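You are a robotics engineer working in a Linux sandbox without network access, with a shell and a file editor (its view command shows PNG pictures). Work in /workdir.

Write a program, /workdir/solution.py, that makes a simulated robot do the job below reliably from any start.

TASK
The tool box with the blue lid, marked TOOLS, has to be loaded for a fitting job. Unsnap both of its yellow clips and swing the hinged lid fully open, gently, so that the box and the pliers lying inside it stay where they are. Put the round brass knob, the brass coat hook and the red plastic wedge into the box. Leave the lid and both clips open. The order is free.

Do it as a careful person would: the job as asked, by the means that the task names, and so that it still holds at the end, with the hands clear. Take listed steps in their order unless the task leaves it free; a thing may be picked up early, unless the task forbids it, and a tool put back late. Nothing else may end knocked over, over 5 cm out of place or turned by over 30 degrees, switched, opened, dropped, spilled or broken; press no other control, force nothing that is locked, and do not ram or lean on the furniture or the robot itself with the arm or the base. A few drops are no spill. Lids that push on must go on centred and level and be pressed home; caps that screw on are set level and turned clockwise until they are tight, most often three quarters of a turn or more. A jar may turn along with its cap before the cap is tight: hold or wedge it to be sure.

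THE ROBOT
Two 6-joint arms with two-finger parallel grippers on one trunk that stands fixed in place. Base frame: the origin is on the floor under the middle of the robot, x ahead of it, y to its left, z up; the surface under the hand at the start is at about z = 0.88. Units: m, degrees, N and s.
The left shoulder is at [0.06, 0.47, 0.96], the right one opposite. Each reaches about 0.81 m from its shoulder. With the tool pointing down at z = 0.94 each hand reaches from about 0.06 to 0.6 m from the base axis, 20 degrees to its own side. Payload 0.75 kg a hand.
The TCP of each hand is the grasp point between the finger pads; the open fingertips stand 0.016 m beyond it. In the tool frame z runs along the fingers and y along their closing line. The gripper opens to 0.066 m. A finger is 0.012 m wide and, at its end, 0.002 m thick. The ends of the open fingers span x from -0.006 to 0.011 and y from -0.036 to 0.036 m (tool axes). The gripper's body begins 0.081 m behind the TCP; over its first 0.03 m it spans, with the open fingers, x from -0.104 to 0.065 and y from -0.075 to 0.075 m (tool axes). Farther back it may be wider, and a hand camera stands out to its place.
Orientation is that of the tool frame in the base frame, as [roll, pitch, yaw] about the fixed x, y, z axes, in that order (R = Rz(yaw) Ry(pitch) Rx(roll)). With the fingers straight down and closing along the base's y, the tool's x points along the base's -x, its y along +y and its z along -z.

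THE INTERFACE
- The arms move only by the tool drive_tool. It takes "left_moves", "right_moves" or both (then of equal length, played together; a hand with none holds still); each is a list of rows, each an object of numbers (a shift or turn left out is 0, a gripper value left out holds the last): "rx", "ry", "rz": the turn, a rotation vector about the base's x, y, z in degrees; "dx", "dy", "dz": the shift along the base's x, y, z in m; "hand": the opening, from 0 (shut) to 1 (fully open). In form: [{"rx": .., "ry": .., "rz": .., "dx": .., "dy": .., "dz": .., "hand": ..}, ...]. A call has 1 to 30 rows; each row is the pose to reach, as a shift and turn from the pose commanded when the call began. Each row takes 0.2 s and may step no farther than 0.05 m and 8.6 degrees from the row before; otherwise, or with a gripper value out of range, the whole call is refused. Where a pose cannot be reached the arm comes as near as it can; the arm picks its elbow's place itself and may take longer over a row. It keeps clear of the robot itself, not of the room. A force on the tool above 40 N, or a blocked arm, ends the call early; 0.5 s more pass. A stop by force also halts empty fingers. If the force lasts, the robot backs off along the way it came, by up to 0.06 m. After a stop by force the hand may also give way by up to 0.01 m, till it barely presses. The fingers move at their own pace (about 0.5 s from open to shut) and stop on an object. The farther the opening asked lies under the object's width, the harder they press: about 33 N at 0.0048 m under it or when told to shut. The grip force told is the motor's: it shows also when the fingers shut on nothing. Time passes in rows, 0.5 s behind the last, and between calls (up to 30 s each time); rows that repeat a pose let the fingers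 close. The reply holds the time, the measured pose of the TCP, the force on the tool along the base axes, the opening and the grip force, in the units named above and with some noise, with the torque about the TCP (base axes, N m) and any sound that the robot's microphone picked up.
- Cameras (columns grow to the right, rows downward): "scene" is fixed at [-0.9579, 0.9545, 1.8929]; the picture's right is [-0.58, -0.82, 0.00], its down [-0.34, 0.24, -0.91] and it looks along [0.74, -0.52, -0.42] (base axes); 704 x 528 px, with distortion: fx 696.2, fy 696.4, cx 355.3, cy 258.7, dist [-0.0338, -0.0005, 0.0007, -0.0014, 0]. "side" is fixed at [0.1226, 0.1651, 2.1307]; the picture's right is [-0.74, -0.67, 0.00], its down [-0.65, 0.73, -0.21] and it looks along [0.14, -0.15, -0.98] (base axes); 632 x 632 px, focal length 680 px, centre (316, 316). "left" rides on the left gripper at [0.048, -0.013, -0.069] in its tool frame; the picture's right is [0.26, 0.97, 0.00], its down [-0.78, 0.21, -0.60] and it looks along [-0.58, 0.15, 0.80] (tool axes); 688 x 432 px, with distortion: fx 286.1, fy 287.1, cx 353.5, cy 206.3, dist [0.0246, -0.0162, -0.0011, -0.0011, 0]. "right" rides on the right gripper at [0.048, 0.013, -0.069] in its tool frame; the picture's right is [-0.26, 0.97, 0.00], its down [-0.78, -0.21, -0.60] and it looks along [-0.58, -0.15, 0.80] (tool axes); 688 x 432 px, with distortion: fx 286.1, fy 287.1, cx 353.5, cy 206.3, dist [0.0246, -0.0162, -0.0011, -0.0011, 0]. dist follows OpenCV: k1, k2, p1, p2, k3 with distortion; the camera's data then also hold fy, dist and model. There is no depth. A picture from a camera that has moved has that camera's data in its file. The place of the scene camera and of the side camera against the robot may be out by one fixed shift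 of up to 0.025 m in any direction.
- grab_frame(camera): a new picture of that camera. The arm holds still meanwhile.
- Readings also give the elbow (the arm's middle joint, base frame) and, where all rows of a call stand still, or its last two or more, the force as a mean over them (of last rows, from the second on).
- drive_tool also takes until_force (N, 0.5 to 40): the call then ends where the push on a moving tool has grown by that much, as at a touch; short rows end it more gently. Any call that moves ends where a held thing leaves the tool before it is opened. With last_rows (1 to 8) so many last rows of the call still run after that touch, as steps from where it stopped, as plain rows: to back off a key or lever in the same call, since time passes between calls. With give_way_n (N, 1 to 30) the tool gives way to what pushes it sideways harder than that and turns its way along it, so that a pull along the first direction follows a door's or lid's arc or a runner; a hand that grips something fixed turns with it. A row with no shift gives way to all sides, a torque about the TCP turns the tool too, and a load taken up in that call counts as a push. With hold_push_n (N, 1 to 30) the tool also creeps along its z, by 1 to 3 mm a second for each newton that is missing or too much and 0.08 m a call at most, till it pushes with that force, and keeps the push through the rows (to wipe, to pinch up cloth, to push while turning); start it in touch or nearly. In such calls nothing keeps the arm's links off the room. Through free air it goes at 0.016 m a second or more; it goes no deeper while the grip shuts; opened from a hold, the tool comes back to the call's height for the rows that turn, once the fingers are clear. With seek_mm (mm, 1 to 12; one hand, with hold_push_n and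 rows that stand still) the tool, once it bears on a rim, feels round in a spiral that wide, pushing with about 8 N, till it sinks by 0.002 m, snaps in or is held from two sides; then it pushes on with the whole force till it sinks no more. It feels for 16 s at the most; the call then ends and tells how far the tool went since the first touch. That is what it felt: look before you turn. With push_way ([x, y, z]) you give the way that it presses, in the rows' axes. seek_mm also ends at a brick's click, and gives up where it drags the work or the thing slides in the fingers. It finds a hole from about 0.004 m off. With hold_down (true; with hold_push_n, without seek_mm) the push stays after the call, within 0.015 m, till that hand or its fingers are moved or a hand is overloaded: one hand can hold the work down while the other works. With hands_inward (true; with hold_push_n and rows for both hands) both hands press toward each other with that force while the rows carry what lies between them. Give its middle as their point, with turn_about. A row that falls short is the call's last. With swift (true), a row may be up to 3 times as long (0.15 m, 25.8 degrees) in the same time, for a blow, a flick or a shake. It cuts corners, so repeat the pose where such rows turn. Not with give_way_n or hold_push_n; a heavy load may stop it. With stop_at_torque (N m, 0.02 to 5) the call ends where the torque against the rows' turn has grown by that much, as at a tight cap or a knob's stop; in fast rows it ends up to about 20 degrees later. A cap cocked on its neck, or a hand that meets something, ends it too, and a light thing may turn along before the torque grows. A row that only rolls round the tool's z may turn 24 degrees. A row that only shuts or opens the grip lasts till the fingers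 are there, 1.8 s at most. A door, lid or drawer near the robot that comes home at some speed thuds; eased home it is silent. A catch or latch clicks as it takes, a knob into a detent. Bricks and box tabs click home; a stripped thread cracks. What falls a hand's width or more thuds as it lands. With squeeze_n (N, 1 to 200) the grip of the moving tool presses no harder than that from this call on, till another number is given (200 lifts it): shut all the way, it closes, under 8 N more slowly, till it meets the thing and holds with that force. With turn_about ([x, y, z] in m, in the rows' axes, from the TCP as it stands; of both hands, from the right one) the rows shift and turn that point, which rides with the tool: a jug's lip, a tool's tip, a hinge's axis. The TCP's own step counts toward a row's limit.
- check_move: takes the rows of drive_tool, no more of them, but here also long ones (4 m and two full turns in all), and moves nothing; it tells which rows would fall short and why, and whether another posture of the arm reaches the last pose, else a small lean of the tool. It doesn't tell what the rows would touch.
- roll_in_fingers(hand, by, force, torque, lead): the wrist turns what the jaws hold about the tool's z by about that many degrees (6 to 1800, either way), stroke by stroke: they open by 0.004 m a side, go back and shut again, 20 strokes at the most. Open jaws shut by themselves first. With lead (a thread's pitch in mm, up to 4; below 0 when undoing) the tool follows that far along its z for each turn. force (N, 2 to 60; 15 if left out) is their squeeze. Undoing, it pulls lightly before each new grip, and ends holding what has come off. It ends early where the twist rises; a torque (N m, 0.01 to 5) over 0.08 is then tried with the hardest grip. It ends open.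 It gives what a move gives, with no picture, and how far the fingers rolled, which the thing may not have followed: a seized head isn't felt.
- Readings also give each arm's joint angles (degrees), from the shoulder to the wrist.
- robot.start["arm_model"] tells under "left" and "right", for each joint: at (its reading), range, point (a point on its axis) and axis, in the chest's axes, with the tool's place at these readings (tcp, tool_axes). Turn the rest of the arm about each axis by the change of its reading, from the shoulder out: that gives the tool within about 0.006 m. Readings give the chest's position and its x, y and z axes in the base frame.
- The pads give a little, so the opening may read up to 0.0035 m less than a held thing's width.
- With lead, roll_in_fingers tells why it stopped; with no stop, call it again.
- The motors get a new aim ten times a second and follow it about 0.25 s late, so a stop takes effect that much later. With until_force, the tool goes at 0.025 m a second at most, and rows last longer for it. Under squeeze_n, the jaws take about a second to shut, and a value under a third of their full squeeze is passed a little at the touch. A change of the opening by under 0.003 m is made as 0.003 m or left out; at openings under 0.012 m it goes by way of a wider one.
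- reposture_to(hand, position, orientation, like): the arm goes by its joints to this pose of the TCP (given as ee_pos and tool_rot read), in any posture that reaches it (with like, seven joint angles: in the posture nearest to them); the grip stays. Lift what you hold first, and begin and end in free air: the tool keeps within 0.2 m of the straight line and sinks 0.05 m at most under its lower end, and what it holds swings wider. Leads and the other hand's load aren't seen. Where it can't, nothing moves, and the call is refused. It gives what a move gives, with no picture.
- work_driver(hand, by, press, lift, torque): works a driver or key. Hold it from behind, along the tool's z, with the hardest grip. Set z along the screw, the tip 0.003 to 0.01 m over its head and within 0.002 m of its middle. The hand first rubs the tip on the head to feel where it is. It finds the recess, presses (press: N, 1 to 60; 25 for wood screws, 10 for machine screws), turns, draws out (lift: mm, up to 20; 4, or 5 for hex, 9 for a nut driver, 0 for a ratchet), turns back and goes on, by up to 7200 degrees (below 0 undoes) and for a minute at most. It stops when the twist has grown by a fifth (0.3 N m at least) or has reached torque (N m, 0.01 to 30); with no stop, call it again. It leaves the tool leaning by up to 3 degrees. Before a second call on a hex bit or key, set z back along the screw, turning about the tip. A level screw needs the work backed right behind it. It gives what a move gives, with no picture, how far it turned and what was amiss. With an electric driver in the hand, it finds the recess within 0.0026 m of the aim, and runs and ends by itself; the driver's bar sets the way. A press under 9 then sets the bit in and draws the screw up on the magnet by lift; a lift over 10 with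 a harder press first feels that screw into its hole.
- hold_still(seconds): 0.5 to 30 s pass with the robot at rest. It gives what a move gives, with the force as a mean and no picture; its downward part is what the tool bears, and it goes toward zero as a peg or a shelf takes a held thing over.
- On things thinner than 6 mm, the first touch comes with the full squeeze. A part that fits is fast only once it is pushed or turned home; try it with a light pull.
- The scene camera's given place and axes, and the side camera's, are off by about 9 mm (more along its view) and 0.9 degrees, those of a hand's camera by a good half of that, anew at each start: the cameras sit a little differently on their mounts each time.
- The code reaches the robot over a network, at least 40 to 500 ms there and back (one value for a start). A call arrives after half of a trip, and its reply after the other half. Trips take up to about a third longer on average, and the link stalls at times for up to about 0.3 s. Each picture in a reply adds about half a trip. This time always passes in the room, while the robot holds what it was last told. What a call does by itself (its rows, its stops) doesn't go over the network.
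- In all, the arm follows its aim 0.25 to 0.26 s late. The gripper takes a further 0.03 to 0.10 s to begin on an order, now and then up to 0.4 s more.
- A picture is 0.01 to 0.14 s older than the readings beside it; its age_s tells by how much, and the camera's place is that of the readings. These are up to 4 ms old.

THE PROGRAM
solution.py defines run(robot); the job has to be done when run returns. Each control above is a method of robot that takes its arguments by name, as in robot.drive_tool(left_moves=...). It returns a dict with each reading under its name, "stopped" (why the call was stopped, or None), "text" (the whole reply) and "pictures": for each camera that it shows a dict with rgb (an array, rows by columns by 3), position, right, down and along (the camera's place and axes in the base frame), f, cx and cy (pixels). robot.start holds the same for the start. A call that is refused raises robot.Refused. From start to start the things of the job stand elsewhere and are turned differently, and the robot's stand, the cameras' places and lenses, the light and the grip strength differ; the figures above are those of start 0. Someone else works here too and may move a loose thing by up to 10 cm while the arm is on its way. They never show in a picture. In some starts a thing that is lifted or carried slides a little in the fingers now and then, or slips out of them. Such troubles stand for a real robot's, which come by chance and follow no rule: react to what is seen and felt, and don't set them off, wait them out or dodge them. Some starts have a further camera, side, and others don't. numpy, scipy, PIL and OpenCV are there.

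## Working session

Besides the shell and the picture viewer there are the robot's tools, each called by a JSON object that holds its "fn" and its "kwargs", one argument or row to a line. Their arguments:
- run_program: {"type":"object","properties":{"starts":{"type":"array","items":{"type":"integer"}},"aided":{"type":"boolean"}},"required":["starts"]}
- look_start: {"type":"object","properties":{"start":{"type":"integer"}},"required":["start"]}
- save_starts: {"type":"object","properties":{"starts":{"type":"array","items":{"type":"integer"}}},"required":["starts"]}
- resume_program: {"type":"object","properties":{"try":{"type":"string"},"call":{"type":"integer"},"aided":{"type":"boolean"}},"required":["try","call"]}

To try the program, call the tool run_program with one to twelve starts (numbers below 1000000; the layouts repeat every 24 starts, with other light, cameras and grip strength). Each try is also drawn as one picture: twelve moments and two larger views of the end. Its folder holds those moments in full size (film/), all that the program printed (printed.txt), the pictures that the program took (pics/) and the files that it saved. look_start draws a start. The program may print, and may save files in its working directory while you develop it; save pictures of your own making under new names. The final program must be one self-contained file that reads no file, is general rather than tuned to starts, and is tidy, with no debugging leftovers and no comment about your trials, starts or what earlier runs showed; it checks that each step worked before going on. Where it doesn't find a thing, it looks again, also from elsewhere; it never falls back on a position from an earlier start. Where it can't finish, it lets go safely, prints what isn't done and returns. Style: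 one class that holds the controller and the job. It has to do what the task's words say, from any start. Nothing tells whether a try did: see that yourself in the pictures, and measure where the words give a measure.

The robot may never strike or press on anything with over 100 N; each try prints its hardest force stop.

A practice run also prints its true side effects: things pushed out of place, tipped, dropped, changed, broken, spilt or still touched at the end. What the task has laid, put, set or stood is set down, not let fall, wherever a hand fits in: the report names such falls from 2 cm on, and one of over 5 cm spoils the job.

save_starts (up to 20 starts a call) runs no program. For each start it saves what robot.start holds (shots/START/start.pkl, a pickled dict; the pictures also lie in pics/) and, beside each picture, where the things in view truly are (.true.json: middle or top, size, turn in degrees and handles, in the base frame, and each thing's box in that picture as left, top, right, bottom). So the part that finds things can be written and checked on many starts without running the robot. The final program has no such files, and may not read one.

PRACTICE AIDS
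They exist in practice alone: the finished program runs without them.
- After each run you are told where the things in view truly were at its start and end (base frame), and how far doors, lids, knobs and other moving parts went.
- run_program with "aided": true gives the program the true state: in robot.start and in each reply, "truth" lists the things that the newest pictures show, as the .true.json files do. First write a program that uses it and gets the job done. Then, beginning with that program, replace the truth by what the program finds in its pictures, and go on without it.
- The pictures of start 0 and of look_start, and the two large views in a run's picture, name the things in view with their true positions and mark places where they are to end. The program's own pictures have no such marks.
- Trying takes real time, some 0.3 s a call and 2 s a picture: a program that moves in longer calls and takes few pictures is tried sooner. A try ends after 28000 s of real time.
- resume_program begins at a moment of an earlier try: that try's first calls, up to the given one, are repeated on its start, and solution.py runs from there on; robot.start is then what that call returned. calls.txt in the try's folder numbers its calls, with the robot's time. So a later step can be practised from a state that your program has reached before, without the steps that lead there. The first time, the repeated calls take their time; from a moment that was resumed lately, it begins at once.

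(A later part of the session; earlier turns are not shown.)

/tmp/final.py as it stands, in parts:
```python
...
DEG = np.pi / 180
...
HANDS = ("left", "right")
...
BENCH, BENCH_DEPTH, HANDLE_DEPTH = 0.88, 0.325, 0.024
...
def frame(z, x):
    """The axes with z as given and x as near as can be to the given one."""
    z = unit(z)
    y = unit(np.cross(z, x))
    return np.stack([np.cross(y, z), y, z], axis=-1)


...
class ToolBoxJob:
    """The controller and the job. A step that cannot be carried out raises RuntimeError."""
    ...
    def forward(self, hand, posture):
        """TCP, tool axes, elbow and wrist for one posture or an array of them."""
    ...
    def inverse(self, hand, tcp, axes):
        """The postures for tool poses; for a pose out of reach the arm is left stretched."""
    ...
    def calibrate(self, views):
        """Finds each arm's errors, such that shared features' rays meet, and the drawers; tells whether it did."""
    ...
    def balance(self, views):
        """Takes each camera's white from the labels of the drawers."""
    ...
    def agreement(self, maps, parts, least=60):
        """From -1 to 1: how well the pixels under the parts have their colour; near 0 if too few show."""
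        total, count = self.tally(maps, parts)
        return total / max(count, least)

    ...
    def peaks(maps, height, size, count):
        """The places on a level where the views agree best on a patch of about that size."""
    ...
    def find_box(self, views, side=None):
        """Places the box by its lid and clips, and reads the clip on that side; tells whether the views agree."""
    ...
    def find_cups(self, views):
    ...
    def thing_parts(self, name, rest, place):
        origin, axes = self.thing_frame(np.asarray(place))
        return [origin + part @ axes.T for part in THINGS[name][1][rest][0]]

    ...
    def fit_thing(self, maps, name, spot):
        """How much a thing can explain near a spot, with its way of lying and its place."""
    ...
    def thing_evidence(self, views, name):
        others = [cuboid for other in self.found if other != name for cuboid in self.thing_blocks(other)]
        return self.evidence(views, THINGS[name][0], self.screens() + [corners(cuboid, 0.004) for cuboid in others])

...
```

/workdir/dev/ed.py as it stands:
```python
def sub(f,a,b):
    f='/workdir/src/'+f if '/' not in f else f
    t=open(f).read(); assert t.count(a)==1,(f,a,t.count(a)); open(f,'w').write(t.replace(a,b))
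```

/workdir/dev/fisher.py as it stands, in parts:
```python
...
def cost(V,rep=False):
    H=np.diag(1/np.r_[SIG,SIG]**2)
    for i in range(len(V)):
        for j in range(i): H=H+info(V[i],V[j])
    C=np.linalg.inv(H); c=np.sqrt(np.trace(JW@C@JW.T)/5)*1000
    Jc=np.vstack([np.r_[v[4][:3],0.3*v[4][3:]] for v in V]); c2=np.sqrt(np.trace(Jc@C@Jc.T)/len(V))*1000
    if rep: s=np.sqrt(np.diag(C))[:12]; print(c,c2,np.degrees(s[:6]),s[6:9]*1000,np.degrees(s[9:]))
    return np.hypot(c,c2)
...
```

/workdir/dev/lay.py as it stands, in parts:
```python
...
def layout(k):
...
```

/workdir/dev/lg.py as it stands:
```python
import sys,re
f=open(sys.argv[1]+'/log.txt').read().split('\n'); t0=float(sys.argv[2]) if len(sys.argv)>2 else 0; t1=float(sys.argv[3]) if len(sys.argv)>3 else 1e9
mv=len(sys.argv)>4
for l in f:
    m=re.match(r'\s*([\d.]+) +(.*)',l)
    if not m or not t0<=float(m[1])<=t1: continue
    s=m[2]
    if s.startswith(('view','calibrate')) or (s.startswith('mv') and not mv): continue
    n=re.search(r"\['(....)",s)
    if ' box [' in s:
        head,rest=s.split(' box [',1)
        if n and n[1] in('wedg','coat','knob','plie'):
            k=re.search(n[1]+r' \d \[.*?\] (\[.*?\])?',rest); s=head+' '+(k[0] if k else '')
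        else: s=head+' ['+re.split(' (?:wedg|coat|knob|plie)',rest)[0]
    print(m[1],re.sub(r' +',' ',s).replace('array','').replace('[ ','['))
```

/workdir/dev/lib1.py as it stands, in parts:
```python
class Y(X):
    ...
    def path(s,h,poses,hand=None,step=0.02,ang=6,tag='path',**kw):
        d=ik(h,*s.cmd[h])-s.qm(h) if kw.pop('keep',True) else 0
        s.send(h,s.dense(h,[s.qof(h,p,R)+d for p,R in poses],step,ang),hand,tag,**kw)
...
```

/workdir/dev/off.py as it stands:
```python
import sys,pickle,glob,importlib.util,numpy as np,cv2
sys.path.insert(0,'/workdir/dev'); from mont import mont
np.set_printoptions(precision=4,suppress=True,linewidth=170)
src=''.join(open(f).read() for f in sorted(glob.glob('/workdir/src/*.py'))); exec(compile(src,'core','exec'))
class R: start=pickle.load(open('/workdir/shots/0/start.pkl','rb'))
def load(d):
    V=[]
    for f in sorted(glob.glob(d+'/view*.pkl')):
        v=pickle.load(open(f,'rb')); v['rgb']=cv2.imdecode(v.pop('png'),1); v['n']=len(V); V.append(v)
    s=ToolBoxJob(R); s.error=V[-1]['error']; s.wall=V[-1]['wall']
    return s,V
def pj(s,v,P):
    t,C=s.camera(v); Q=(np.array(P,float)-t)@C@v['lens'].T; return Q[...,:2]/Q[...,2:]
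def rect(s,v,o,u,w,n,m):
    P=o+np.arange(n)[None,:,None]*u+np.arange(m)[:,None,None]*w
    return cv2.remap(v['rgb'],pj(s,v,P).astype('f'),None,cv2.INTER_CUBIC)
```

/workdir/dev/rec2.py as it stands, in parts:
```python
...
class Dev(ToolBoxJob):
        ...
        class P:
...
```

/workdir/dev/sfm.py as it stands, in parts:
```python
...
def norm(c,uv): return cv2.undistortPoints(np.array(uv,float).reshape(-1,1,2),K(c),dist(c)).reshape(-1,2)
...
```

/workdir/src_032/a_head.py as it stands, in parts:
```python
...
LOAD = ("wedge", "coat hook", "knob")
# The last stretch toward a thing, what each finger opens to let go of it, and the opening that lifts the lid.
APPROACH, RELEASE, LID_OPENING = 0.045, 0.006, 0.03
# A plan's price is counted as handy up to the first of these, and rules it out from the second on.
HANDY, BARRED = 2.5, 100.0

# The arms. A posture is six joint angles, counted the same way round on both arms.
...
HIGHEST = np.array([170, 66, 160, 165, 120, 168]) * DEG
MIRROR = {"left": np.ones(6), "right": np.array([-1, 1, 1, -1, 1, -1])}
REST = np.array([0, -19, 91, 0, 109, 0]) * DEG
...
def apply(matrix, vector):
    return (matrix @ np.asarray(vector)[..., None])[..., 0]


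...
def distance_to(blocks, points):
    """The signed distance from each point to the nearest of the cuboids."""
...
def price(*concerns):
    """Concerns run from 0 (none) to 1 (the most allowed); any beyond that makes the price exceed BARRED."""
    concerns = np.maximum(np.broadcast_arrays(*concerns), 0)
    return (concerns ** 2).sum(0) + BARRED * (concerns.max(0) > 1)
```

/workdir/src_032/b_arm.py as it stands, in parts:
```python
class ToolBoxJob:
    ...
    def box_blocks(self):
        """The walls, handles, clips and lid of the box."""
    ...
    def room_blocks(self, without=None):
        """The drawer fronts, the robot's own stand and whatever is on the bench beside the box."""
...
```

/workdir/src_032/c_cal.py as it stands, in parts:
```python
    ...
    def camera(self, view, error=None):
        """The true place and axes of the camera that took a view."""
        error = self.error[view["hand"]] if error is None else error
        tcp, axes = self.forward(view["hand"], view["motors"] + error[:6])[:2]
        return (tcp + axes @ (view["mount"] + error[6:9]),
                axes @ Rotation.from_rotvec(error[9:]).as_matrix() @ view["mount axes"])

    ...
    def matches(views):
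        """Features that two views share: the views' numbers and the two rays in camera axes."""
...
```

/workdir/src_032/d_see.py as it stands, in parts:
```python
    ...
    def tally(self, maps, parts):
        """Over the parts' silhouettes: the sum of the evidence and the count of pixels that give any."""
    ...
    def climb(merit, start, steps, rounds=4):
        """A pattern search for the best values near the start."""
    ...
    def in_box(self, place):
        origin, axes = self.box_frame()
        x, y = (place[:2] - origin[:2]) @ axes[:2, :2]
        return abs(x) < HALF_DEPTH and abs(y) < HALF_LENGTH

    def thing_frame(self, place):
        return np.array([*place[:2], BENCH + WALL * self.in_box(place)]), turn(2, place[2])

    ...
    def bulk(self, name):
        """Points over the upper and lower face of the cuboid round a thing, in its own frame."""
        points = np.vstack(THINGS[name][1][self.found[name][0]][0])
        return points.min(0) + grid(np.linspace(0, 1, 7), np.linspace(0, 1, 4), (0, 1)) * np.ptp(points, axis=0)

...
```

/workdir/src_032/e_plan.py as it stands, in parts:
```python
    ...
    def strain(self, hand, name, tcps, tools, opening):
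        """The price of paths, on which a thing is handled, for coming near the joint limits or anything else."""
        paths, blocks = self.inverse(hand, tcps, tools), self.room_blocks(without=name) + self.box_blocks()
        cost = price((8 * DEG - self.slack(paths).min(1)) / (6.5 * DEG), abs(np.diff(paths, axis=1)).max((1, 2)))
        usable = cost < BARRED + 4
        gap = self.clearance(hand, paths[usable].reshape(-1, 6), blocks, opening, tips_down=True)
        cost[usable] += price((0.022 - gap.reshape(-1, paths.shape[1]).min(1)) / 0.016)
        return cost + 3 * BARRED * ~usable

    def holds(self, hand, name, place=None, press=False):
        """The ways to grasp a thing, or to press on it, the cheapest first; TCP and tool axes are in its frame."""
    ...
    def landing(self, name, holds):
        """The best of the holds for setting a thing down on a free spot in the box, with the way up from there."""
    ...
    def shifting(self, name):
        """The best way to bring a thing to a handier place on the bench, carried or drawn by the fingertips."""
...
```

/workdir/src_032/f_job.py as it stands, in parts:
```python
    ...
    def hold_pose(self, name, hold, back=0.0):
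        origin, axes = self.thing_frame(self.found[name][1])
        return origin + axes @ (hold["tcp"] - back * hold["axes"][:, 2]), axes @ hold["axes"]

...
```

View /workdir/m972.png

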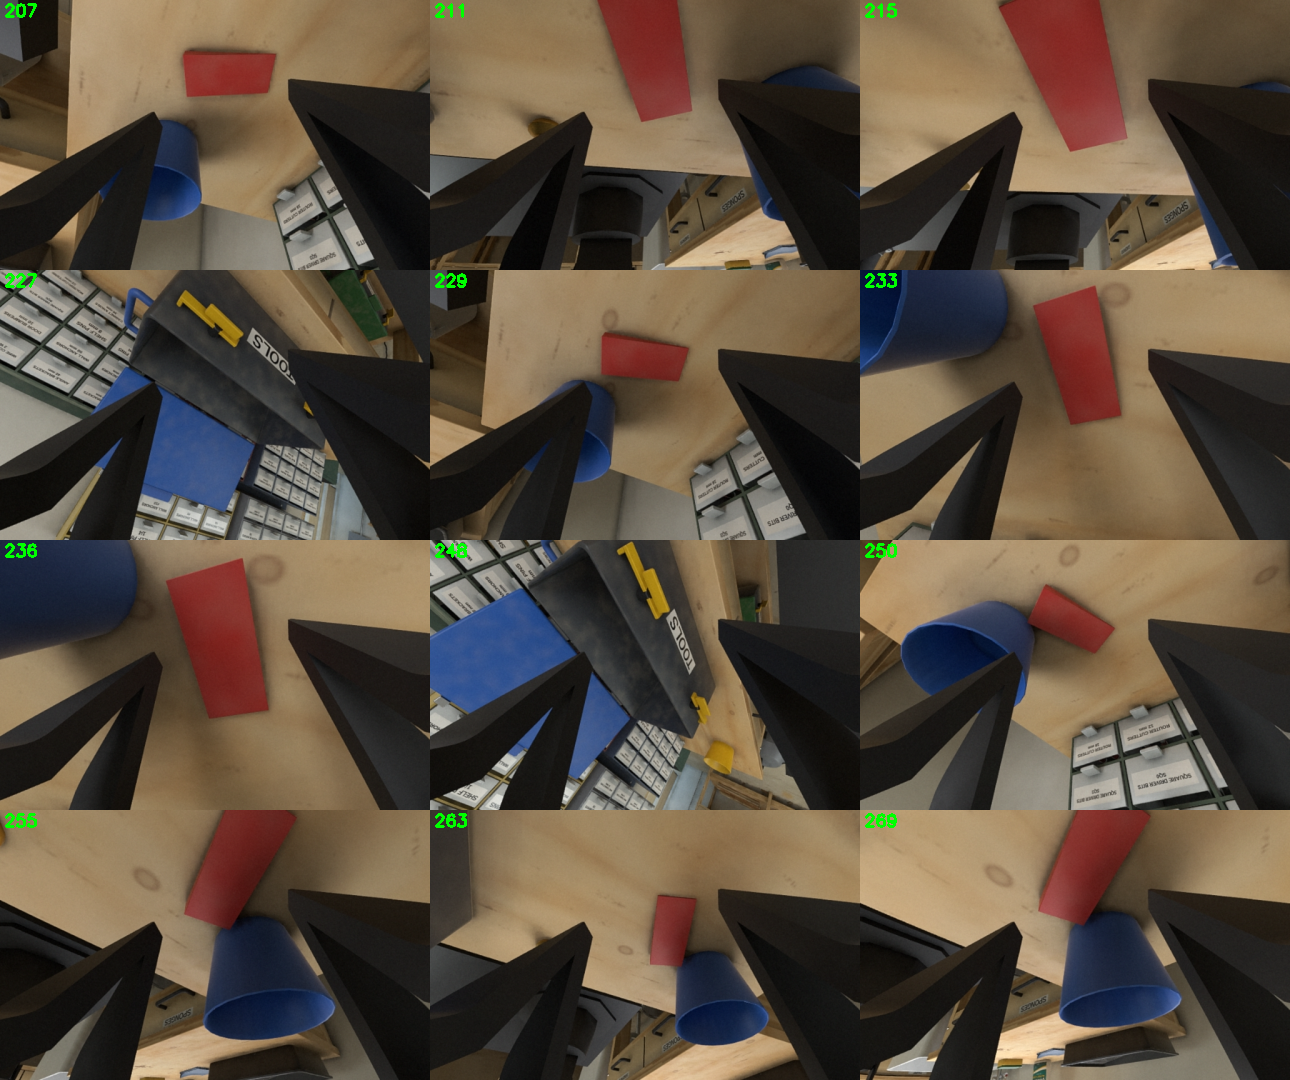

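```bash
cd /workdir && cat dev/p1.py | head -30; cat > dev/re972.py <<'E'
from p1 import *
import json,pickle
run=sys.argv[1]; ref=sys.argv[2]
V=[pickle.load(open(f,'rb')) for f in sorted(glob.glob(ref+'/view*.pkl'))]
mount={v['hand']:(v['mount'],v['mount axes']) for v in V[:2]}
s=ToolBoxJob(R)
def load(f):
    hand='left' if 'left' in f else 'right'; j=json.load(open(f[:-3]+'json'))
    lens=np.array([[j['f'],0,j['cx']],[0,j['fy'],j['cy']],Z]); rgb=cv2.imread(f)[...,::-1].copy()
    maps=cv2.initUndistortRectifyMap(lens,np.array(j['dist']),None,lens,rgb.shape[1::-1],cv2.CV_32FC1)
    ax=frame(np.array(j['along']),np.array(j['right']))@mount[hand][1].T; tcp=np.array(j['position'])-ax@mount[hand][0]
    return {'hand':hand,'motors':s.inverse(hand,tcp,ax),'lens':lens,'opening':0.066,'rgb':cv2.remap(rgb,*maps,cv2.INTER_CUBIC,borderMode=cv2.BORDER_REPLICATE),'mount':mount[hand][0],'mount axes':mount[hand][1],'n':int(f.split('/')[-1][:3])}
fs=sorted(glob.glob(run+'/pics/*_left.png')+glob.glob(run+'/pics/*_right.png'))
views=[load(f) for f in fs[:20]]
print([v['n'] for v in views]); print(s.calibrate(views),s.wall); s.balance(views); print(s.find_box(views),s.box); s.find_cups(views); print(s.cups)
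for h in HANDS:
    for e in (s.error[h],V[-1]['error'][h]): print(h,(e[:6]/DEG).round(2),(e[6:9]*1000).round(1),(e[9:]/DEG).round(2))
print(V[-1]['wall'],V[-1]['box'])
s.lid=100*DEG
for n in map(int,sys.argv[3:]):
    v=load(run+'/pics/%03d_right.png'%n); s.found={}
    q=v['motors']+s.error['right'][:6]; tcp,ax=s.forward('right',q)[:2]
    maps=s.thing_evidence([v],'wedge'); sp=s.peaks(maps,BENCH+.008,.04,1)[0]; f=s.fit_thing(maps,'wedge',sp)
    print(n,'tcp',tcp.round(3),'z',ax[:,2].round(2),'y',ax[:,1].round(2),'q',(q/DEG).round(),f[2],f[3][:2].round(3),round(f[3][2]/DEG),'agree %.2f'%s.agreement(maps,s.thing_parts('wedge',f[2],f[3])),'expl %.2f'%(f[0]/np.maximum(maps[0][1],0).sum()))
E
cat src/*.py > /tmp/final.py; cd dev && python3 re972.py ../runs/032_start972 ../runs/033_start972 207 211 215 229 233 236 250 316 318 404 408 429 431 482 484; cd ..; python3 dev/lg.py runs/033_start972 150 300 | cut -c1-170
```

```text
from off import *
import time
DS=['runs/009_start4','runs/010_start8','runs/010_start10','runs/011_start20','runs/011_start34','runs/011_start37']
NM={'wedge':'levelling wedge','coat hook':'coat hook','knob':'cabinet knob'}
def tp(T,n): return np.r_[T[n]['centre'][:2],(T[n]['yaw']+90*(n=='tool box'))*DEG]
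def df(a,b): d=np.array(a)-b; return np.r_[d[:2]*1000,(d[2]/DEG+180)%360-180].round(1)
if __name__=='__main__':
  for d in DS:
    s,V=load(d); S=V[:20]; T=V[19]['truth']; t=time.time(); s.balance(S); ok=s.find_box(S); print(d,s.white,ok,np.round(s.report,2),df(s.box,tp(T,'tool box')),round(time.time()-t,1))
    t=time.time(); s.find_cups(S); print(' cups',[(c-T[n]['centre'][:2]).round(3) for c,n in zip(s.cups,('parts cup','screw cup'))],round(time.time()-t,1))
    for col in('red','brass'):
        t=time.time(); M=s.evidence(S,col,s.screens())
        for spot in s.peaks(M,BENCH+0.008,0.04,5):
            m=[x for x in M if s.tally([x],[KNOB[1]+[*spot,BENCH]])[1]>10]
            print('  ',col,spot,len(m),end=' ')
            for n in THINGS:
                if THINGS[n][0]==col:
                    F=s.fit_thing(m,n,spot); v,r,p=max(F,key=lambda f:f[0]); print(n,[int(f[0]) for f in F],round(s.agreement(m,s.thing_parts(n,r,p)),2),df(p,tp(T,NM[n])),end=' ')
            print(round(time.time()-t,1))
[0, 0, 1, 2, 5, 6, 8, 9, 12, 13, 15, 16, 19, 20, 22, 23, 26, 27, 29, 30]
True 0.5718342902477298
True [ 0.4045 -0.128  -0.0044]
[array([ 0.362, -0.612]), array([0.37 , 0.434])]
left [-0.43  0.55  0.07 -0.56 -0.43 -6.05] [ 0.5 -1.8  1.6] [-0.15  0.11 -0.34]
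left [-0.4   0.57  0.09 -0.61 -0.44 -6.08] [ 0.4 -1.6  2.1] [-0.13  0.04 -0.36]
right [ 0.39  0.68  0.64 -2.93  1.08  2.92] [-3.3  0.1  7.2] [0.38 0.18 0.16]
right [ 0.4   0.72  0.62 -2.93  1.09  2.99] [-3.3  0.4  7.7] [0.43 0.16 0.14]
0.5726416504691398 [ 0.4009 -0.127  -0.0096]
207 tcp [ 0.368 -0.479  0.999] z [ 0.03  0.01 -1.  ] y [0.73 0.68 0.03] q [ -2.  -9. 112.   1.  76.  45.] 0 [ 0.389 -0.488] 26 agree 0.81 expl 0.91
211 tcp [ 0.384 -0.487  0.942] z [-0.16 -0.08 -0.98] y [ 0.44 -0.9  -0.  ] q [ -0.   4. 109.  -5.  76. 155.] 0 [ 0.394 -0.489] 24 agree 0.86 expl 0.93
215 tcp [ 0.387 -0.49   0.914] z [-0.16 -0.07 -0.99] y [ 0.39 -0.92  0.  ] q [ -1.   6. 112.  -4.  71. 158.] 0 [ 0.395 -0.489] 24 agree 0.80 expl 0.90
229 tcp [ 0.385 -0.479  1.001] z [-0.03  0.01 -1.  ] y [ 0.69  0.73 -0.01] q [ -2.  -4. 106.   0.  80.  41.] 0 [ 0.395 -0.51 ] 22 agree 0.79 expl 0.90
233 tcp [ 0.406 -0.506  0.937] z [-0.39 -0.15 -0.91] y [-0.36  0.93 -0.  ] q [ -1.  17.  95.  -9.  91. -20.] 0 [ 0.397 -0.512] 21 agree 0.78 expl 0.89
236 tcp [ 0.398 -0.51   0.914] z [-0.39 -0.16 -0.91] y [-0.38  0.93 -0.  ] q [ -1.  17.  99. -10.  87. -21.] 0 [ 0.397 -0.512] 21 agree 0.75 expl 0.87
250 tcp [ 0.376 -0.504  1.011] z [-0.   -0.01 -1.  ] y [ 0.35  0.94 -0.01] q [ -6.  -7. 107.  -1.  80.  15.] 0 [ 0.396 -0.532] 24 agree 0.82 expl 0.92
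316 tcp [ 0.404 -0.5    0.936] z [-0.45 -0.21 -0.87] y [-0.43  0.9   0.  ] q [  2.  20.  93. -12.  95. -22.] 0 [ 0.368 -0.518] 382 agree 0.89 expl 0.95
318 tcp [ 0.391 -0.507  0.912] z [-0.46 -0.21 -0.86] y [-0.42  0.91  0.01] q [  1.  20.  98. -12.  91. -21.] 0 [ 0.367 -0.518] 22 agree 0.85 expl 0.93
404 tcp [ 0.395 -0.5    0.93 ] z [-0.57 -0.29 -0.77] y [-0.46  0.89  0.  ] q [  4.  24.  91. -15. 102. -22.] 0 [ 0.367 -0.514] 206 agree 0.86 expl 0.92
408 tcp [ 0.38  -0.507  0.911] z [-0.58 -0.28 -0.77] y [-0.43  0.9  -0.  ] q [  2.  23.  96. -15.  98. -20.] 0 [ 0.364 -0.514] 210 agree 0.81 expl 0.90
429 tcp [ 0.401 -0.499  0.938] z [-0.38 -0.2  -0.91] y [-0.46  0.89 -0.  ] q [  1.  16.  97. -11.  90. -24.] 0 [ 0.369 -0.517] 25 agree 0.89 expl 0.95
431 tcp [ 0.389 -0.506  0.914] z [-0.39 -0.19 -0.9 ] y [-0.45  0.89  0.  ] q [  0.  16. 102. -11.  86. -23.] 0 [ 0.368 -0.518] 24 agree 0.87 expl 0.93
482 tcp [ 0.293 -0.493  0.942] z [ 0.17  0.04 -0.98] y [-0.21  0.98  0.  ] q [ -9. -25. 139.   4.  57. -23.] 0 [ 0.289 -0.494] 368 agree 0.92 expl 0.97
484 tcp [ 0.29  -0.493  0.915] z [ 0.17  0.05 -0.98] y [-0.24  0.97  0.01] q [ -9. -23. 143.   5.  52. -26.] 0 [ 0.288 -0.495] 7 agree 0.81 expl 0.91
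152.5 recognise ['coat hook'] 0 ('coat hook', 0, 0.88, 3037) 
152.5 locate ['coat hook'] coat 0 [0.416 0.298] [-6, -3, 0]
152.5 landing ['coat hook'] price 1.59 left hold 0.07 tilt 10 w 0.045 [0.439 -0.014 0.91 ] 4.7s
152.5 landing ['coat hook'] price 2.15 left hold 0.04 tilt -5 w 0.045 [0.434 -0.011 0.912] 4.6s
167.1 track ['left', 'coat hook'] True ('coat hook', 0, 0.85, 5861) [0.401 -0.127 -0.01 ] [-6, -4, -1] ang [89, 89, 100] [90.0, 90.0, 99.6]
168.5 track ['left', 'coat hook'] True ('coat hook', 0, 0.83, 8413) [0.401 -0.127 -0.01 ] [-6, -4, -1] ang [89, 89, 100] [90.0, 90.0, 99.6]
171.9 take ['coat hook'] coat 0 [0.417 0.298] [-5, -3, 0]
189.2 MOVED coat hook [0.422, 0.301, 0.887] [0.452, -0.002, 0.892] tilt 0
189.2 track ['left', 'coat hook'] True ('coat hook', 0, 0.79, 1090) [0.401 -0.127 -0.01 ] [-4, -4, -1] ang [89, 89, 100] [90.0, 90.0, 99.8]
189.2 put_in ['coat hook'] True coat 0 [0.442 -0.003] [-10, -1, 2]
189.2 stow ['coat hook'] coat 0 [0.442 -0.003] [-10, -1, 2]
195.7 recognise ['wedge'] 0 ('wedge', 0, 0.82, 9216) 
195.7 locate ['wedge'] wedg 0 [0.387 -0.489] [-9, -3, 1]
195.7 landing ['wedge'] price 1.08 right hold 0.14 tilt 10 w 0.042 [0.371 -0.257 0.91 ] 6.5s
195.7 landing ['wedge'] price 1.08 right hold 0.14 tilt 10 w 0.042 [0.432 -0.257 0.91 ] 6.1s
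211.4 track ['right', 'wedge'] True ('wedge', 0, 0.8, 19978) [0.401 -0.127 -0.01 ] [-4, -4, -1] ang [89, 89, 100] [90.0, 90.0, 99.8]
214.6 track ['right', 'wedge'] True ('wedge', 0, 0.76, 28680) [0.401 -0.127 -0.01 ] [-4, -4, -1] ang [89, 89, 100] [90.0, 90.0, 99.8]
218.1 take ['wedge'] wedg 0 [0.389 -0.489] [-7, -3, 0]
237.1 MOVED levelling wedge [0.396, -0.486, 0.887] [0.369, -0.246, 0.892] tilt 0
237.1 track ['right', 'wedge'] True ('wedge', 0, 0.85, 4513) [0.401 -0.127 -0.01 ] [-4, -4, -1] ang [89, 89, 100] [90.0, 90.0, 99.8]
237.1 put_in ['wedge'] True wedg 0 [0.364 -0.251] [-5, -5, 0]
237.1 stow ['wedge'] wedg 0 [0.364 -0.251] [-5, -5, 0]
240.4 recognise ['knob'] 0 ('knob', 0, 0.84, 1906) 
240.4 locate ['knob'] knob 0 [0.301 -0.407] [-9, -3, 21]
240.4 landing ['knob'] price 0.21 right hold 0.15 tilt 20 w 0.018 [0.388 0.008 0.918] 6.1s
240.4 landing ['knob'] price 0.24 right hold 0.16 tilt -25 w 0.018 [0.382 -0.005 0.918] 6.6s
262.6 track ['right', 'knob'] True ('knob', 0, 0.87, 2973) [0.401 -0.127 -0.01 ] [-4, -4, -1] ang [89, 89, 100] [90.0, 90.0, 99.8]
264.1 track ['right', 'knob'] True ('knob', 0, 0.85, 4098) [0.401 -0.127 -0.01 ] [-4, -4, -1] ang [89, 89, 100] [90.0, 90.0, 99.8]
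266.9 take ['knob'] knob 0 [0.302 -0.408] [-8, -4, 21]
284.9 MOVED cabinet knob [0.31, -0.404, 0.892] [0.39, 0.017, 0.897] tilt 0
284.9 track ['right', 'knob'] True ('knob', 0, 0.86, 802) [0.401 -0.127 -0.01 ] [-4, -4, -1] ang [89, 89, 100] [90.0, 90.0, 99.8]
284.9 put_in ['knob'] True knob 0 [0.386 0.014] [-4, -3, 22]
284.9 stow ['knob'] knob 0 [0.386 0.014] [-4, -3, 22]
288.7 END [0.401 -0.127 -0.01 ] [-4, -4, -1] ang [89, 89, 100] [90.0, 90.0, 99.8]
```

```bash
cd /workdir && cat dev/off.py; cat > dev/zerr.py <<'E'
from p1 import *
import pickle
for d in sys.argv[1:]:
    fs=sorted(glob.glob(d+'/view*.pkl'))
    if len(fs)<25: continue
    V=[pickle.load(open(f,'rb')) for f in fs]
    s=ToolBoxJob(R); s.error=V[-1]['error']; s.wall=V[-1]['wall']; s.white=V[-1]['white']
    for v in V: v['rgb']=cv2.imdecode(v['png'],1)
    views=V[:20]; pairs,rays=s.matches(views)
    places,axes=map(np.array,zip(*(s.camera(v) for v in views)))
    (a,b),base=apply(axes[pairs],rays),places[pairs[1]]-places[pairs[0]]; n=np.cross(a,b)
    miss=(n*base).sum(1)/np.sqrt((np.cross(a,base)**2+np.cross(b,base)**2).sum(1)+1e-9)
    dep=(np.cross(base,b)*n).sum(1)/((n**2).sum(1)+1e-9); P=places[pairs[0]]+dep[:,None]*a
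    k=(abs(miss)<.25*DEG)&(abs(P[:,2]-BENCH)<.02)&(P[:,0]<s.wall-0.03)&(P[:,0]>s.wall-0.31)&(np.linalg.norm(n,axis=1)>0.15)
    out=f'{d[-12:]:12s} bench pts {k.sum():3d} z {np.median(P[k,2]-BENCH)*1000 if k.sum() else np.nan:5.1f} wall err {(s.wall-(0.625 if s.wall>0.6 else 0.575))*1000:5.1f} mountz {s.error["left"][8]*1000:4.1f} {s.error["right"][8]*1000:4.1f} | scale dz'
    for v in V:
        if v['tag']=='track' and 'wedge' in v['found'] and 'levelling wedge' in v['truth']:
            s.box=v['box']; s.lid=v['lid']; s.clips=v['clips']; s.cups=v['cups']; s.found=dict(v['found'])
            r,p=s.found['wedge']; tcp=s.forward(v['hand'],v['motors']+s.error[v['hand']][:6])[0]
            if s.in_box(p) or np.linalg.norm(tcp[:2]-p[:2])>0.06: continue
            m=s.thing_evidence([v],'wedge'); f=lambda x:s.tally(m,[q+Z*x[3] for q in s.thing_parts('wedge',r,x[:3])])[0]
            best=max((s.climb(f,np.r_[p,z],[.002,.002,.03,.002],4) for z in(-.008,-.004,0,.004)),key=lambda x:x[1])[0]
            out+=f' {v["hand"][0]}{best[3]*1000:.1f}'
    print(out,flush=True)
E
cd dev && ls -d ../runs/0[23]*_start* | while read d; do [ -f $d/view030.pkl ] && echo $d; done > /tmp/ds; wc -l /tmp/ds; nproc; tail -48 /tmp/ds | xargs -n 6 -P 8 python3 zerr.py 2>&1 | grep -v Warn
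```

```text
import sys,pickle,glob,importlib.util,numpy as np,cv2
sys.path.insert(0,'/workdir/dev'); from mont import mont
np.set_printoptions(precision=4,suppress=True,linewidth=170)
src=''.join(open(f).read() for f in sorted(glob.glob('/workdir/src/*.py'))); exec(compile(src,'core','exec'))
class R: start=pickle.load(open('/workdir/shots/0/start.pkl','rb'))
def load(d):
    V=[]
    for f in sorted(glob.glob(d+'/view*.pkl')):
        v=pickle.load(open(f,'rb')); v['rgb']=cv2.imdecode(v.pop('png'),1); v['n']=len(V); V.append(v)
    s=ToolBoxJob(R); s.error=V[-1]['error']; s.wall=V[-1]['wall']
    return s,V
def pj(s,v,P):
    t,C=s.camera(v); Q=(np.array(P,float)-t)@C@v['lens'].T; return Q[...,:2]/Q[...,2:]
def rect(s,v,o,u,w,n,m):
    P=o+np.arange(n)[None,:,None]*u+np.arange(m)[:,None,None]*w
    return cv2.remap(v['rgb'],pj(s,v,P).astype('f'),None,cv2.INTER_CUBIC)
34 /tmp/ds
2
20_start1000 bench pts  33 z   4.3 wall err  -1.0 mountz -4.6 -2.9 | scale dz
/020_start77 bench pts  19 z   3.6 wall err  -2.0 mountz -3.6  2.3 | scale dz
021_start213 bench pts  75 z   3.9 wall err   0.0 mountz  5.8  4.8 | scale dz
022_start332 bench pts   5 z  -3.1 wall err  -0.8 mountz -4.2  4.4 | scale dz
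033_start971 bench pts  30 z   0.6 wall err  -1.2 mountz -2.8 -5.4 | scale dz r0.0 r-0.2
/021_start73 bench pts  21 z   5.9 wall err  -3.3 mountz  7.2  8.1 | scale dz
_start123456 bench pts  65 z   0.0 wall err  -2.8 mountz -4.2  2.4 | scale dz
021_start238 bench pts  37 z  -2.5 wall err  -6.1 mountz -5.1  0.4 | scale dz
_start999998 bench pts  31 z  -3.2 wall err  -3.4 mountz -1.6  5.9 | scale dz
033_start972 bench pts  24 z  -1.6 wall err  -2.4 mountz  2.1  7.7 | scale dz r-8.8 r-8.5
/021_start99 bench pts  40 z  -3.1 wall err  -1.2 mountz -4.5 12.4 | scale dz
022_start351 bench pts  65 z   3.6 wall err  -2.7 mountz  4.2 -4.2 | scale dz
021_start242 bench pts  11 z   6.7 wall err  -1.5 mountz  1.5 -8.6 | scale dz
20_start2003 bench pts  29 z   6.4 wall err  -2.1 mountz -4.6 -0.1 | scale dz
021_start104 bench pts   8 z   2.0 wall err   3.2 mountz -1.4  7.5 | scale dz
033_start979 bench pts  26 z   1.8 wall err  -7.3 mountz  0.1 -5.9 | scale dz r-4.5 r-3.0
022_start309 bench pts  57 z   4.7 wall err   0.1 mountz -2.2 -5.9 | scale dz
/023_start10 bench pts  37 z   3.9 wall err  -0.5 mountz -0.6  2.0 | scale dz
021_start268 bench pts  35 z   3.2 wall err  -1.3 mountz -3.0 -2.3 | scale dz
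0_start31337 bench pts  16 z  -3.1 wall err   1.2 mountz -9.7  3.7 | scale dz
021_start129 bench pts  18 z   5.8 wall err  -9.6 mountz -1.7  6.2 | scale dz
033_start994 bench pts  25 z   3.5 wall err  -0.3 mountz  2.1 -0.6 | scale dz r3.3 r3.0 r3.0
023_start324 bench pts  28 z  -4.6 wall err  -1.5 mountz -2.4  3.6 | scale dz
022_start315 bench pts  12 z  -2.3 wall err  -0.9 mountz -9.1 -4.4 | scale dz
021_start294 bench pts  23 z  -1.7 wall err   4.0 mountz -4.2  2.6 | scale dz
20_start4242 bench pts  20 z  -5.5 wall err   0.8 mountz  2.1  0.5 | scale dz
021_start157 bench pts  55 z   4.1 wall err   0.2 mountz -1.3 -4.4 | scale dz
/023_start34 bench pts  37 z   6.5 wall err  -1.0 mountz 10.6  4.4 | scale dz
022_start319 bench pts  64 z   1.3 wall err   2.9 mountz -1.2 -0.7 | scale dz
/021_start58 bench pts  32 z   3.2 wall err  -1.9 mountz  4.2  1.1 | scale dz
_start500015 bench pts  43 z   0.0 wall err  -2.5 mountz  2.2 10.3 | scale dz
021_start187 bench pts  41 z   1.2 wall err  -6.2 mountz -1.5 -8.1 | scale dz
022_start324 bench pts  31 z  -4.6 wall err  -2.1 mountz -2.7  3.7 | scale dz
033_start970 bench pts  34 z   4.3 wall err  -1.1 mountz -1.7  1.6 | scale dz r2.5 r3.0 r3.3
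```

```bash
cd /workdir && python3 - <<'E'
import sys; sys.path.insert(0,'/workdir/dev')
from ed import sub
sub('a_head.py','''APPROACH, RELEASE, LID_OPENING = 0.045, 0.006, 0.03
''','''APPROACH, RELEASE, LID_OPENING = 0.045, 0.006, 0.03
# How far the fingertips are sent past a surface that they are to rest on, as its height is not known exactly.
DIP = 0.009
''')
sub('a_head.py','''MIRROR = {''','''# With the elbow straighter than this, the joints' friction shows as large forces and errors of height.
STRETCHED = 55 * DEG
MIRROR = {''')
sub('e_plan.py','''        cost[usable] += price((0.022 - gap.reshape(-1, paths.shape[1]).min(1)) / 0.016)
        return cost + 3 * BARRED * ~usable''','''        cost[usable] += price((0.022 - gap.reshape(-1, paths.shape[1]).min(1)) / 0.016)
        return cost + 3 * price(1 - paths[..., 2].min(1) / STRETCHED) * 3 + 3 * BARRED * ~usable''')
E
cat > dev/lay3.py <<'E'
from lay import *
rng=np.random.default_rng(int(sys.argv[1])); move=float(sys.argv[2])
def el(s,h,t,a): return round(s.inverse(h,t,a)[...,2].min()/DEG)
for k in map(int,sys.argv[3:]):
    s,T=layout(k); off=np.r_[rng.uniform(-.006,.006,2),0]; s.box=s.box+off+np.r_[rng.normal(0,.002,2),rng.normal(0,.012)]; s.wall+=off[0]+rng.normal(0,.003)
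    s.found={n:(r,p+off) for n,(r,p) in s.found.items()}; s.random=rng
    if move:
      for n in LOAD:
        old=s.found[n]
        for _ in range(200):
            a=rng.uniform(0,7); d=rng.uniform(0.04,move); p=old[1]+[d*np.cos(a),d*np.sin(a),rng.normal(0,.5)]; s.found[n]=(0,p); o,ax=s.thing_frame(p)
            if not s.in_box(p) and p[0]>s.wall-0.305 and distance_to(s.room_blocks(without=n)+s.box_blocks(),o+s.bulk(n)@ax.T).min()>0.01: break
        else: s.found[n]=old
    sides={n:(p[1]-s.box[1])*s.box[1] for n,(_,p) in s.found.items()}; out=f'{k:2d} by {s.box[1]:.2f}'; t=time.time()
    for n in sorted(LOAD,key=lambda n:sides[n]>0):
      out+=f' | {n[:4]} {(s.found[n][1][1]-s.box[1]).round(2)}'
      for it in range(5):
        p=min((s.landing(n,s.holds(h,n)) for h in HANDS),key=lambda p:p['price'])
        if p['price']>HANDY and it<4:
            q=s.shifting(n)
            if q['price']<min(p['price']-0.5,100):
                out+=' %.1f>%s%s%.1f'%(p['price'],q['hold']['hand'][0],'c' if q['hold']['width'] else 'D',q['price']); s.found[n]=(0,q['end']+rng.normal(0,[.003,.003,.05])); continue
        if p['price']>=100: out+=' FAIL %.0f'%p['price']; break
        hd=p['hold']; h=hd['hand']; out+=' %s %.1f e%d/%d/%d t%d'%(h[0],p['price'],el(s,h,*s.hold_pose(n,hd)),el(s,h,p['tcps'][0],p['axes'][0]),el(s,h,p['tcps'],p['axes']),round(hd['tilt']/DEG))
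        Rr=p['axes'][0]@hd['axes'].T; c=p['tcps'][0]-Rr@hd['tcp']; s.found[n]=(0,np.r_[c[:2],np.arctan2(Rr[1,0],Rr[0,0])]); break
    print(out,flush=True)
E
mkdir -p /tmp/old && cp -r dev /tmp/old/ && sed -i 's#/workdir/src/#/workdir/src_032/#' /tmp/old/dev/off.py && sed -i 's#/workdir/dev#/tmp/old/dev#' /tmp/old/dev/off.py
export OMP_NUM_THREADS=1 OPENBLAS_NUM_THREADS=1
(cd /tmp/old/dev && timeout 570 python3 lay3.py 1 0 $(seq 0 23) > /tmp/old.txt 2>&1 &) ; cd dev; timeout 570 python3 lay3.py 1 0 $(seq 0 23) > /tmp/new.txt 2>&1; paste -d'\n' /tmp/old.txt /tmp/new.txt
```

```text
 0 by 0.11 | wedg -0.44 r 2.1 e127/43/23 t-5 | knob -0.28 r 0.5 e108/46/46 t-35 | coat 0.31 l 0.2 e133/89/59 t15
 0 by 0.11 | wedg -0.44 102.6>rc3.2 102.5>rc2.8 r 3.0 e115/48/48 t-10 | knob -0.28 r 1.0 e112/48/48 t-25 | coat 0.31 l 0.2 e133/89/56 t15
 1 by -0.05 | coat 0.3 l 0.6 e139/53/24 t25 | wedg -0.46 r 1.2 e124/79/56 t5 | knob -0.29 r 0.3 e116/78/45 t-30
 1 by -0.05 | coat 0.29 l 1.3 e138/59/46 t25 | wedg -0.46 r 1.5 e120/80/58 t0 | knob -0.29 r 0.4 e135/55/54 t-30
 2 by -0.12 | coat 0.44 l 1.5 e98/39/26 t10 | wedg -0.43 r 2.0 e113/58/45 t-25 | knob -0.29 r 0.3 e108/88/55 t30
 2 by -0.12 | coat 0.43 2.9>lc2.3 r 1.6 e38/77/77 t-45 | wedg -0.43 r 2.6 e111/98/68 t-20 | knob -0.29 r 0.4 e110/70/70 t-30
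 3 by 0.06 | wedg -0.42 r 3.6 e106/62/37 t-40 | knob -0.31 r 0.4 e122/72/72 t-20 | coat 0.32 l 0.2 e105/88/64 t10
 3 by 0.06 | wedg -0.42 900.0>rD4.1 r 1.6 e98/66/53 t5 | knob -0.31 r 0.5 e123/66/52 t-30 | coat 0.32 l 0.1 e106/88/60 t10
 4 by 0.07 | wedg -0.41 r 1.5 e103/49/30 t5 | knob -0.33 r 0.5 e113/49/31 t-20 | coat 0.29 l 0.4 e146/77/51 t30
 4 by 0.07 | wedg -0.41 r 1.4 e98/57/50 t0 | knob -0.33 r 0.7 e112/56/56 t-20 | coat 0.29 l 0.4 e146/78/54 t30
 5 by -0.12 | coat 0.34 r 0.8 e29/77/77 t-35 | wedg -0.36 900.0>rD3.8 r 1.1 e106/92/68 t0 | knob -0.29 r 0.3 e139/96/83 t10
 5 by -0.12 | coat 0.34 3.3>lc1.2 3.0>lc1.1 r 0.7 e46/81/81 t-45 | wedg -0.35 900.0>rD3.9 r 0.9 e99/89/57 t10 | knob -0.29 r 0.3 e134/89/68 t-25
 6 by -0.06 | coat 0.34 l 1.0 e129/51/24 t20 | wedg -0.37 r 1.1 e105/81/59 t0 | knob -0.31 r 0.2 e118/40/24 t-20
 6 by -0.06 | coat 0.34 l 1.7 e125/61/53 t-15 | wedg -0.37 r 1.1 e103/79/55 t0 | knob -0.31 r 0.3 e115/54/54 t25
 7 by 0.09 | wedg -0.4 r 1.6 e116/45/31 t0 | knob -0.31 r 0.7 e106/42/25 t-30 | coat 0.31 l 0.3 e133/86/70 t0
 7 by 0.10 | wedg -0.4 102.9>rc4.3 5.1>rc2.6 4.7>rc2.8 103.2>rc2.8 r 2.7 e113/47/41 t-10 | knob -0.31 r 0.5 e107/54/54 t-25 | coat 0.31 l 0.3 e133/88/59 t0
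 8 by -0.05 | coat 0.37 l 0.3 e129/63/38 t10 | wedg -0.35 r 1.2 e102/89/66 t0 | knob -0.3 r 0.2 e130/88/61 t20
 8 by -0.06 | coat 0.38 l 0.9 e123/69/51 t-5 | wedg -0.35 r 1.1 e105/93/74 t0 | knob -0.3 r 0.3 e141/92/73 t20
 9 by 0.04 | wedg -0.32 r 1.2 e92/61/30 t15 | knob -0.34 r 0.3 e113/72/72 t-20 | coat 0.36 l 0.2 e122/85/67 t10

10 by -0.19 | coat 0.31 r 0.2 e37/61/54 t25 | wedg -0.41 900.0>rD3.7 r 1.3 e81/75/39 t5 | knob -0.34 r 0.2 e108/79/52 t20

11 by -0.10 | coat 0.35 l 1.5 e118/44/25 t-5 | wedg -0.4 r 2.1 e152/83/47 t-30 | knob -0.28 r 0.3 e136/42/28 t20

12 by -0.12 | coat 0.42 l 1.7 e104/38/24 t-10 | wedg -0.36 r 0.9 e113/64/60 t-10 | knob -0.28 r 0.2 e143/89/55 t20

13 by 0.09 | wedg -0.3 900.0>rD3.9 r 1.5 e99/43/28 t5 | knob -0.3 r 0.4 e116/48/48 t-35 | coat 0.31 l 0.2 e131/83/56 t5

14 by -0.06 | coat 0.43 l 0.6 e111/50/27 t15 | wedg -0.33 r 1.1 e104/79/41 t5 | knob -0.29 r 0.2 e123/42/31 t-25

15 by 0.09 | wedg -0.41 r 1.7 e108/49/28 t-5 | knob -0.28 r 0.4 e112/57/57 t-30 | coat 0.33 l 0.2 e128/86/55 t10

16 by -0.14 | coat 0.37 103.1>lc1.1 r 0.3 e43/84/84 t-40 | wedg -0.43 900.0>rD5.0 r 1.5 e96/95/70 t0 | knob -0.26 r 0.3 e142/96/74 t5

17 by -0.05 | coat 0.41 l 0.4 e130/54/26 t10 | wedg -0.43 r 1.6 e96/82/63 t5 | knob -0.23 r 0.4 e148/77/53 t-35

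18 by -0.09 | coat 0.4 l 0.8 e124/45/26 t10 | wedg -0.4 r 1.2 e135/53/50 t-10 | knob -0.28 r 0.2 e139/84/52 t25

19 by -0.13 | coat 0.29 104.7>lc3.4 r 1.2 e37/62/62 t-50 | wedg -0.35 r 1.4 e94/88/81 t0 | knob -0.28 r 0.3 e125/75/49 t20

20 by -0.08 | coat 0.29 l 2.0 e128/50/24 t-40 | wedg -0.31 r 1.3 e102/81/39 t10 | knob -0.39 r 0.2 e120/84/60 t10

21 by 0.10 | wedg -0.39 103.2>rc2.8 r 1.9 e98/48/25 t-10 | knob -0.32 r 0.5 e90/43/43 t-15 | coat 0.3 l 1.1 e143/82/43 t30

22 by 0.08 | wedg -0.46 103.2>rc1.8 r 2.3 e103/51/25 t10 | knob -0.36 r 0.4 e114/60/60 t-25 | coat 0.33 l 0.2 e125/82/52 t15
```

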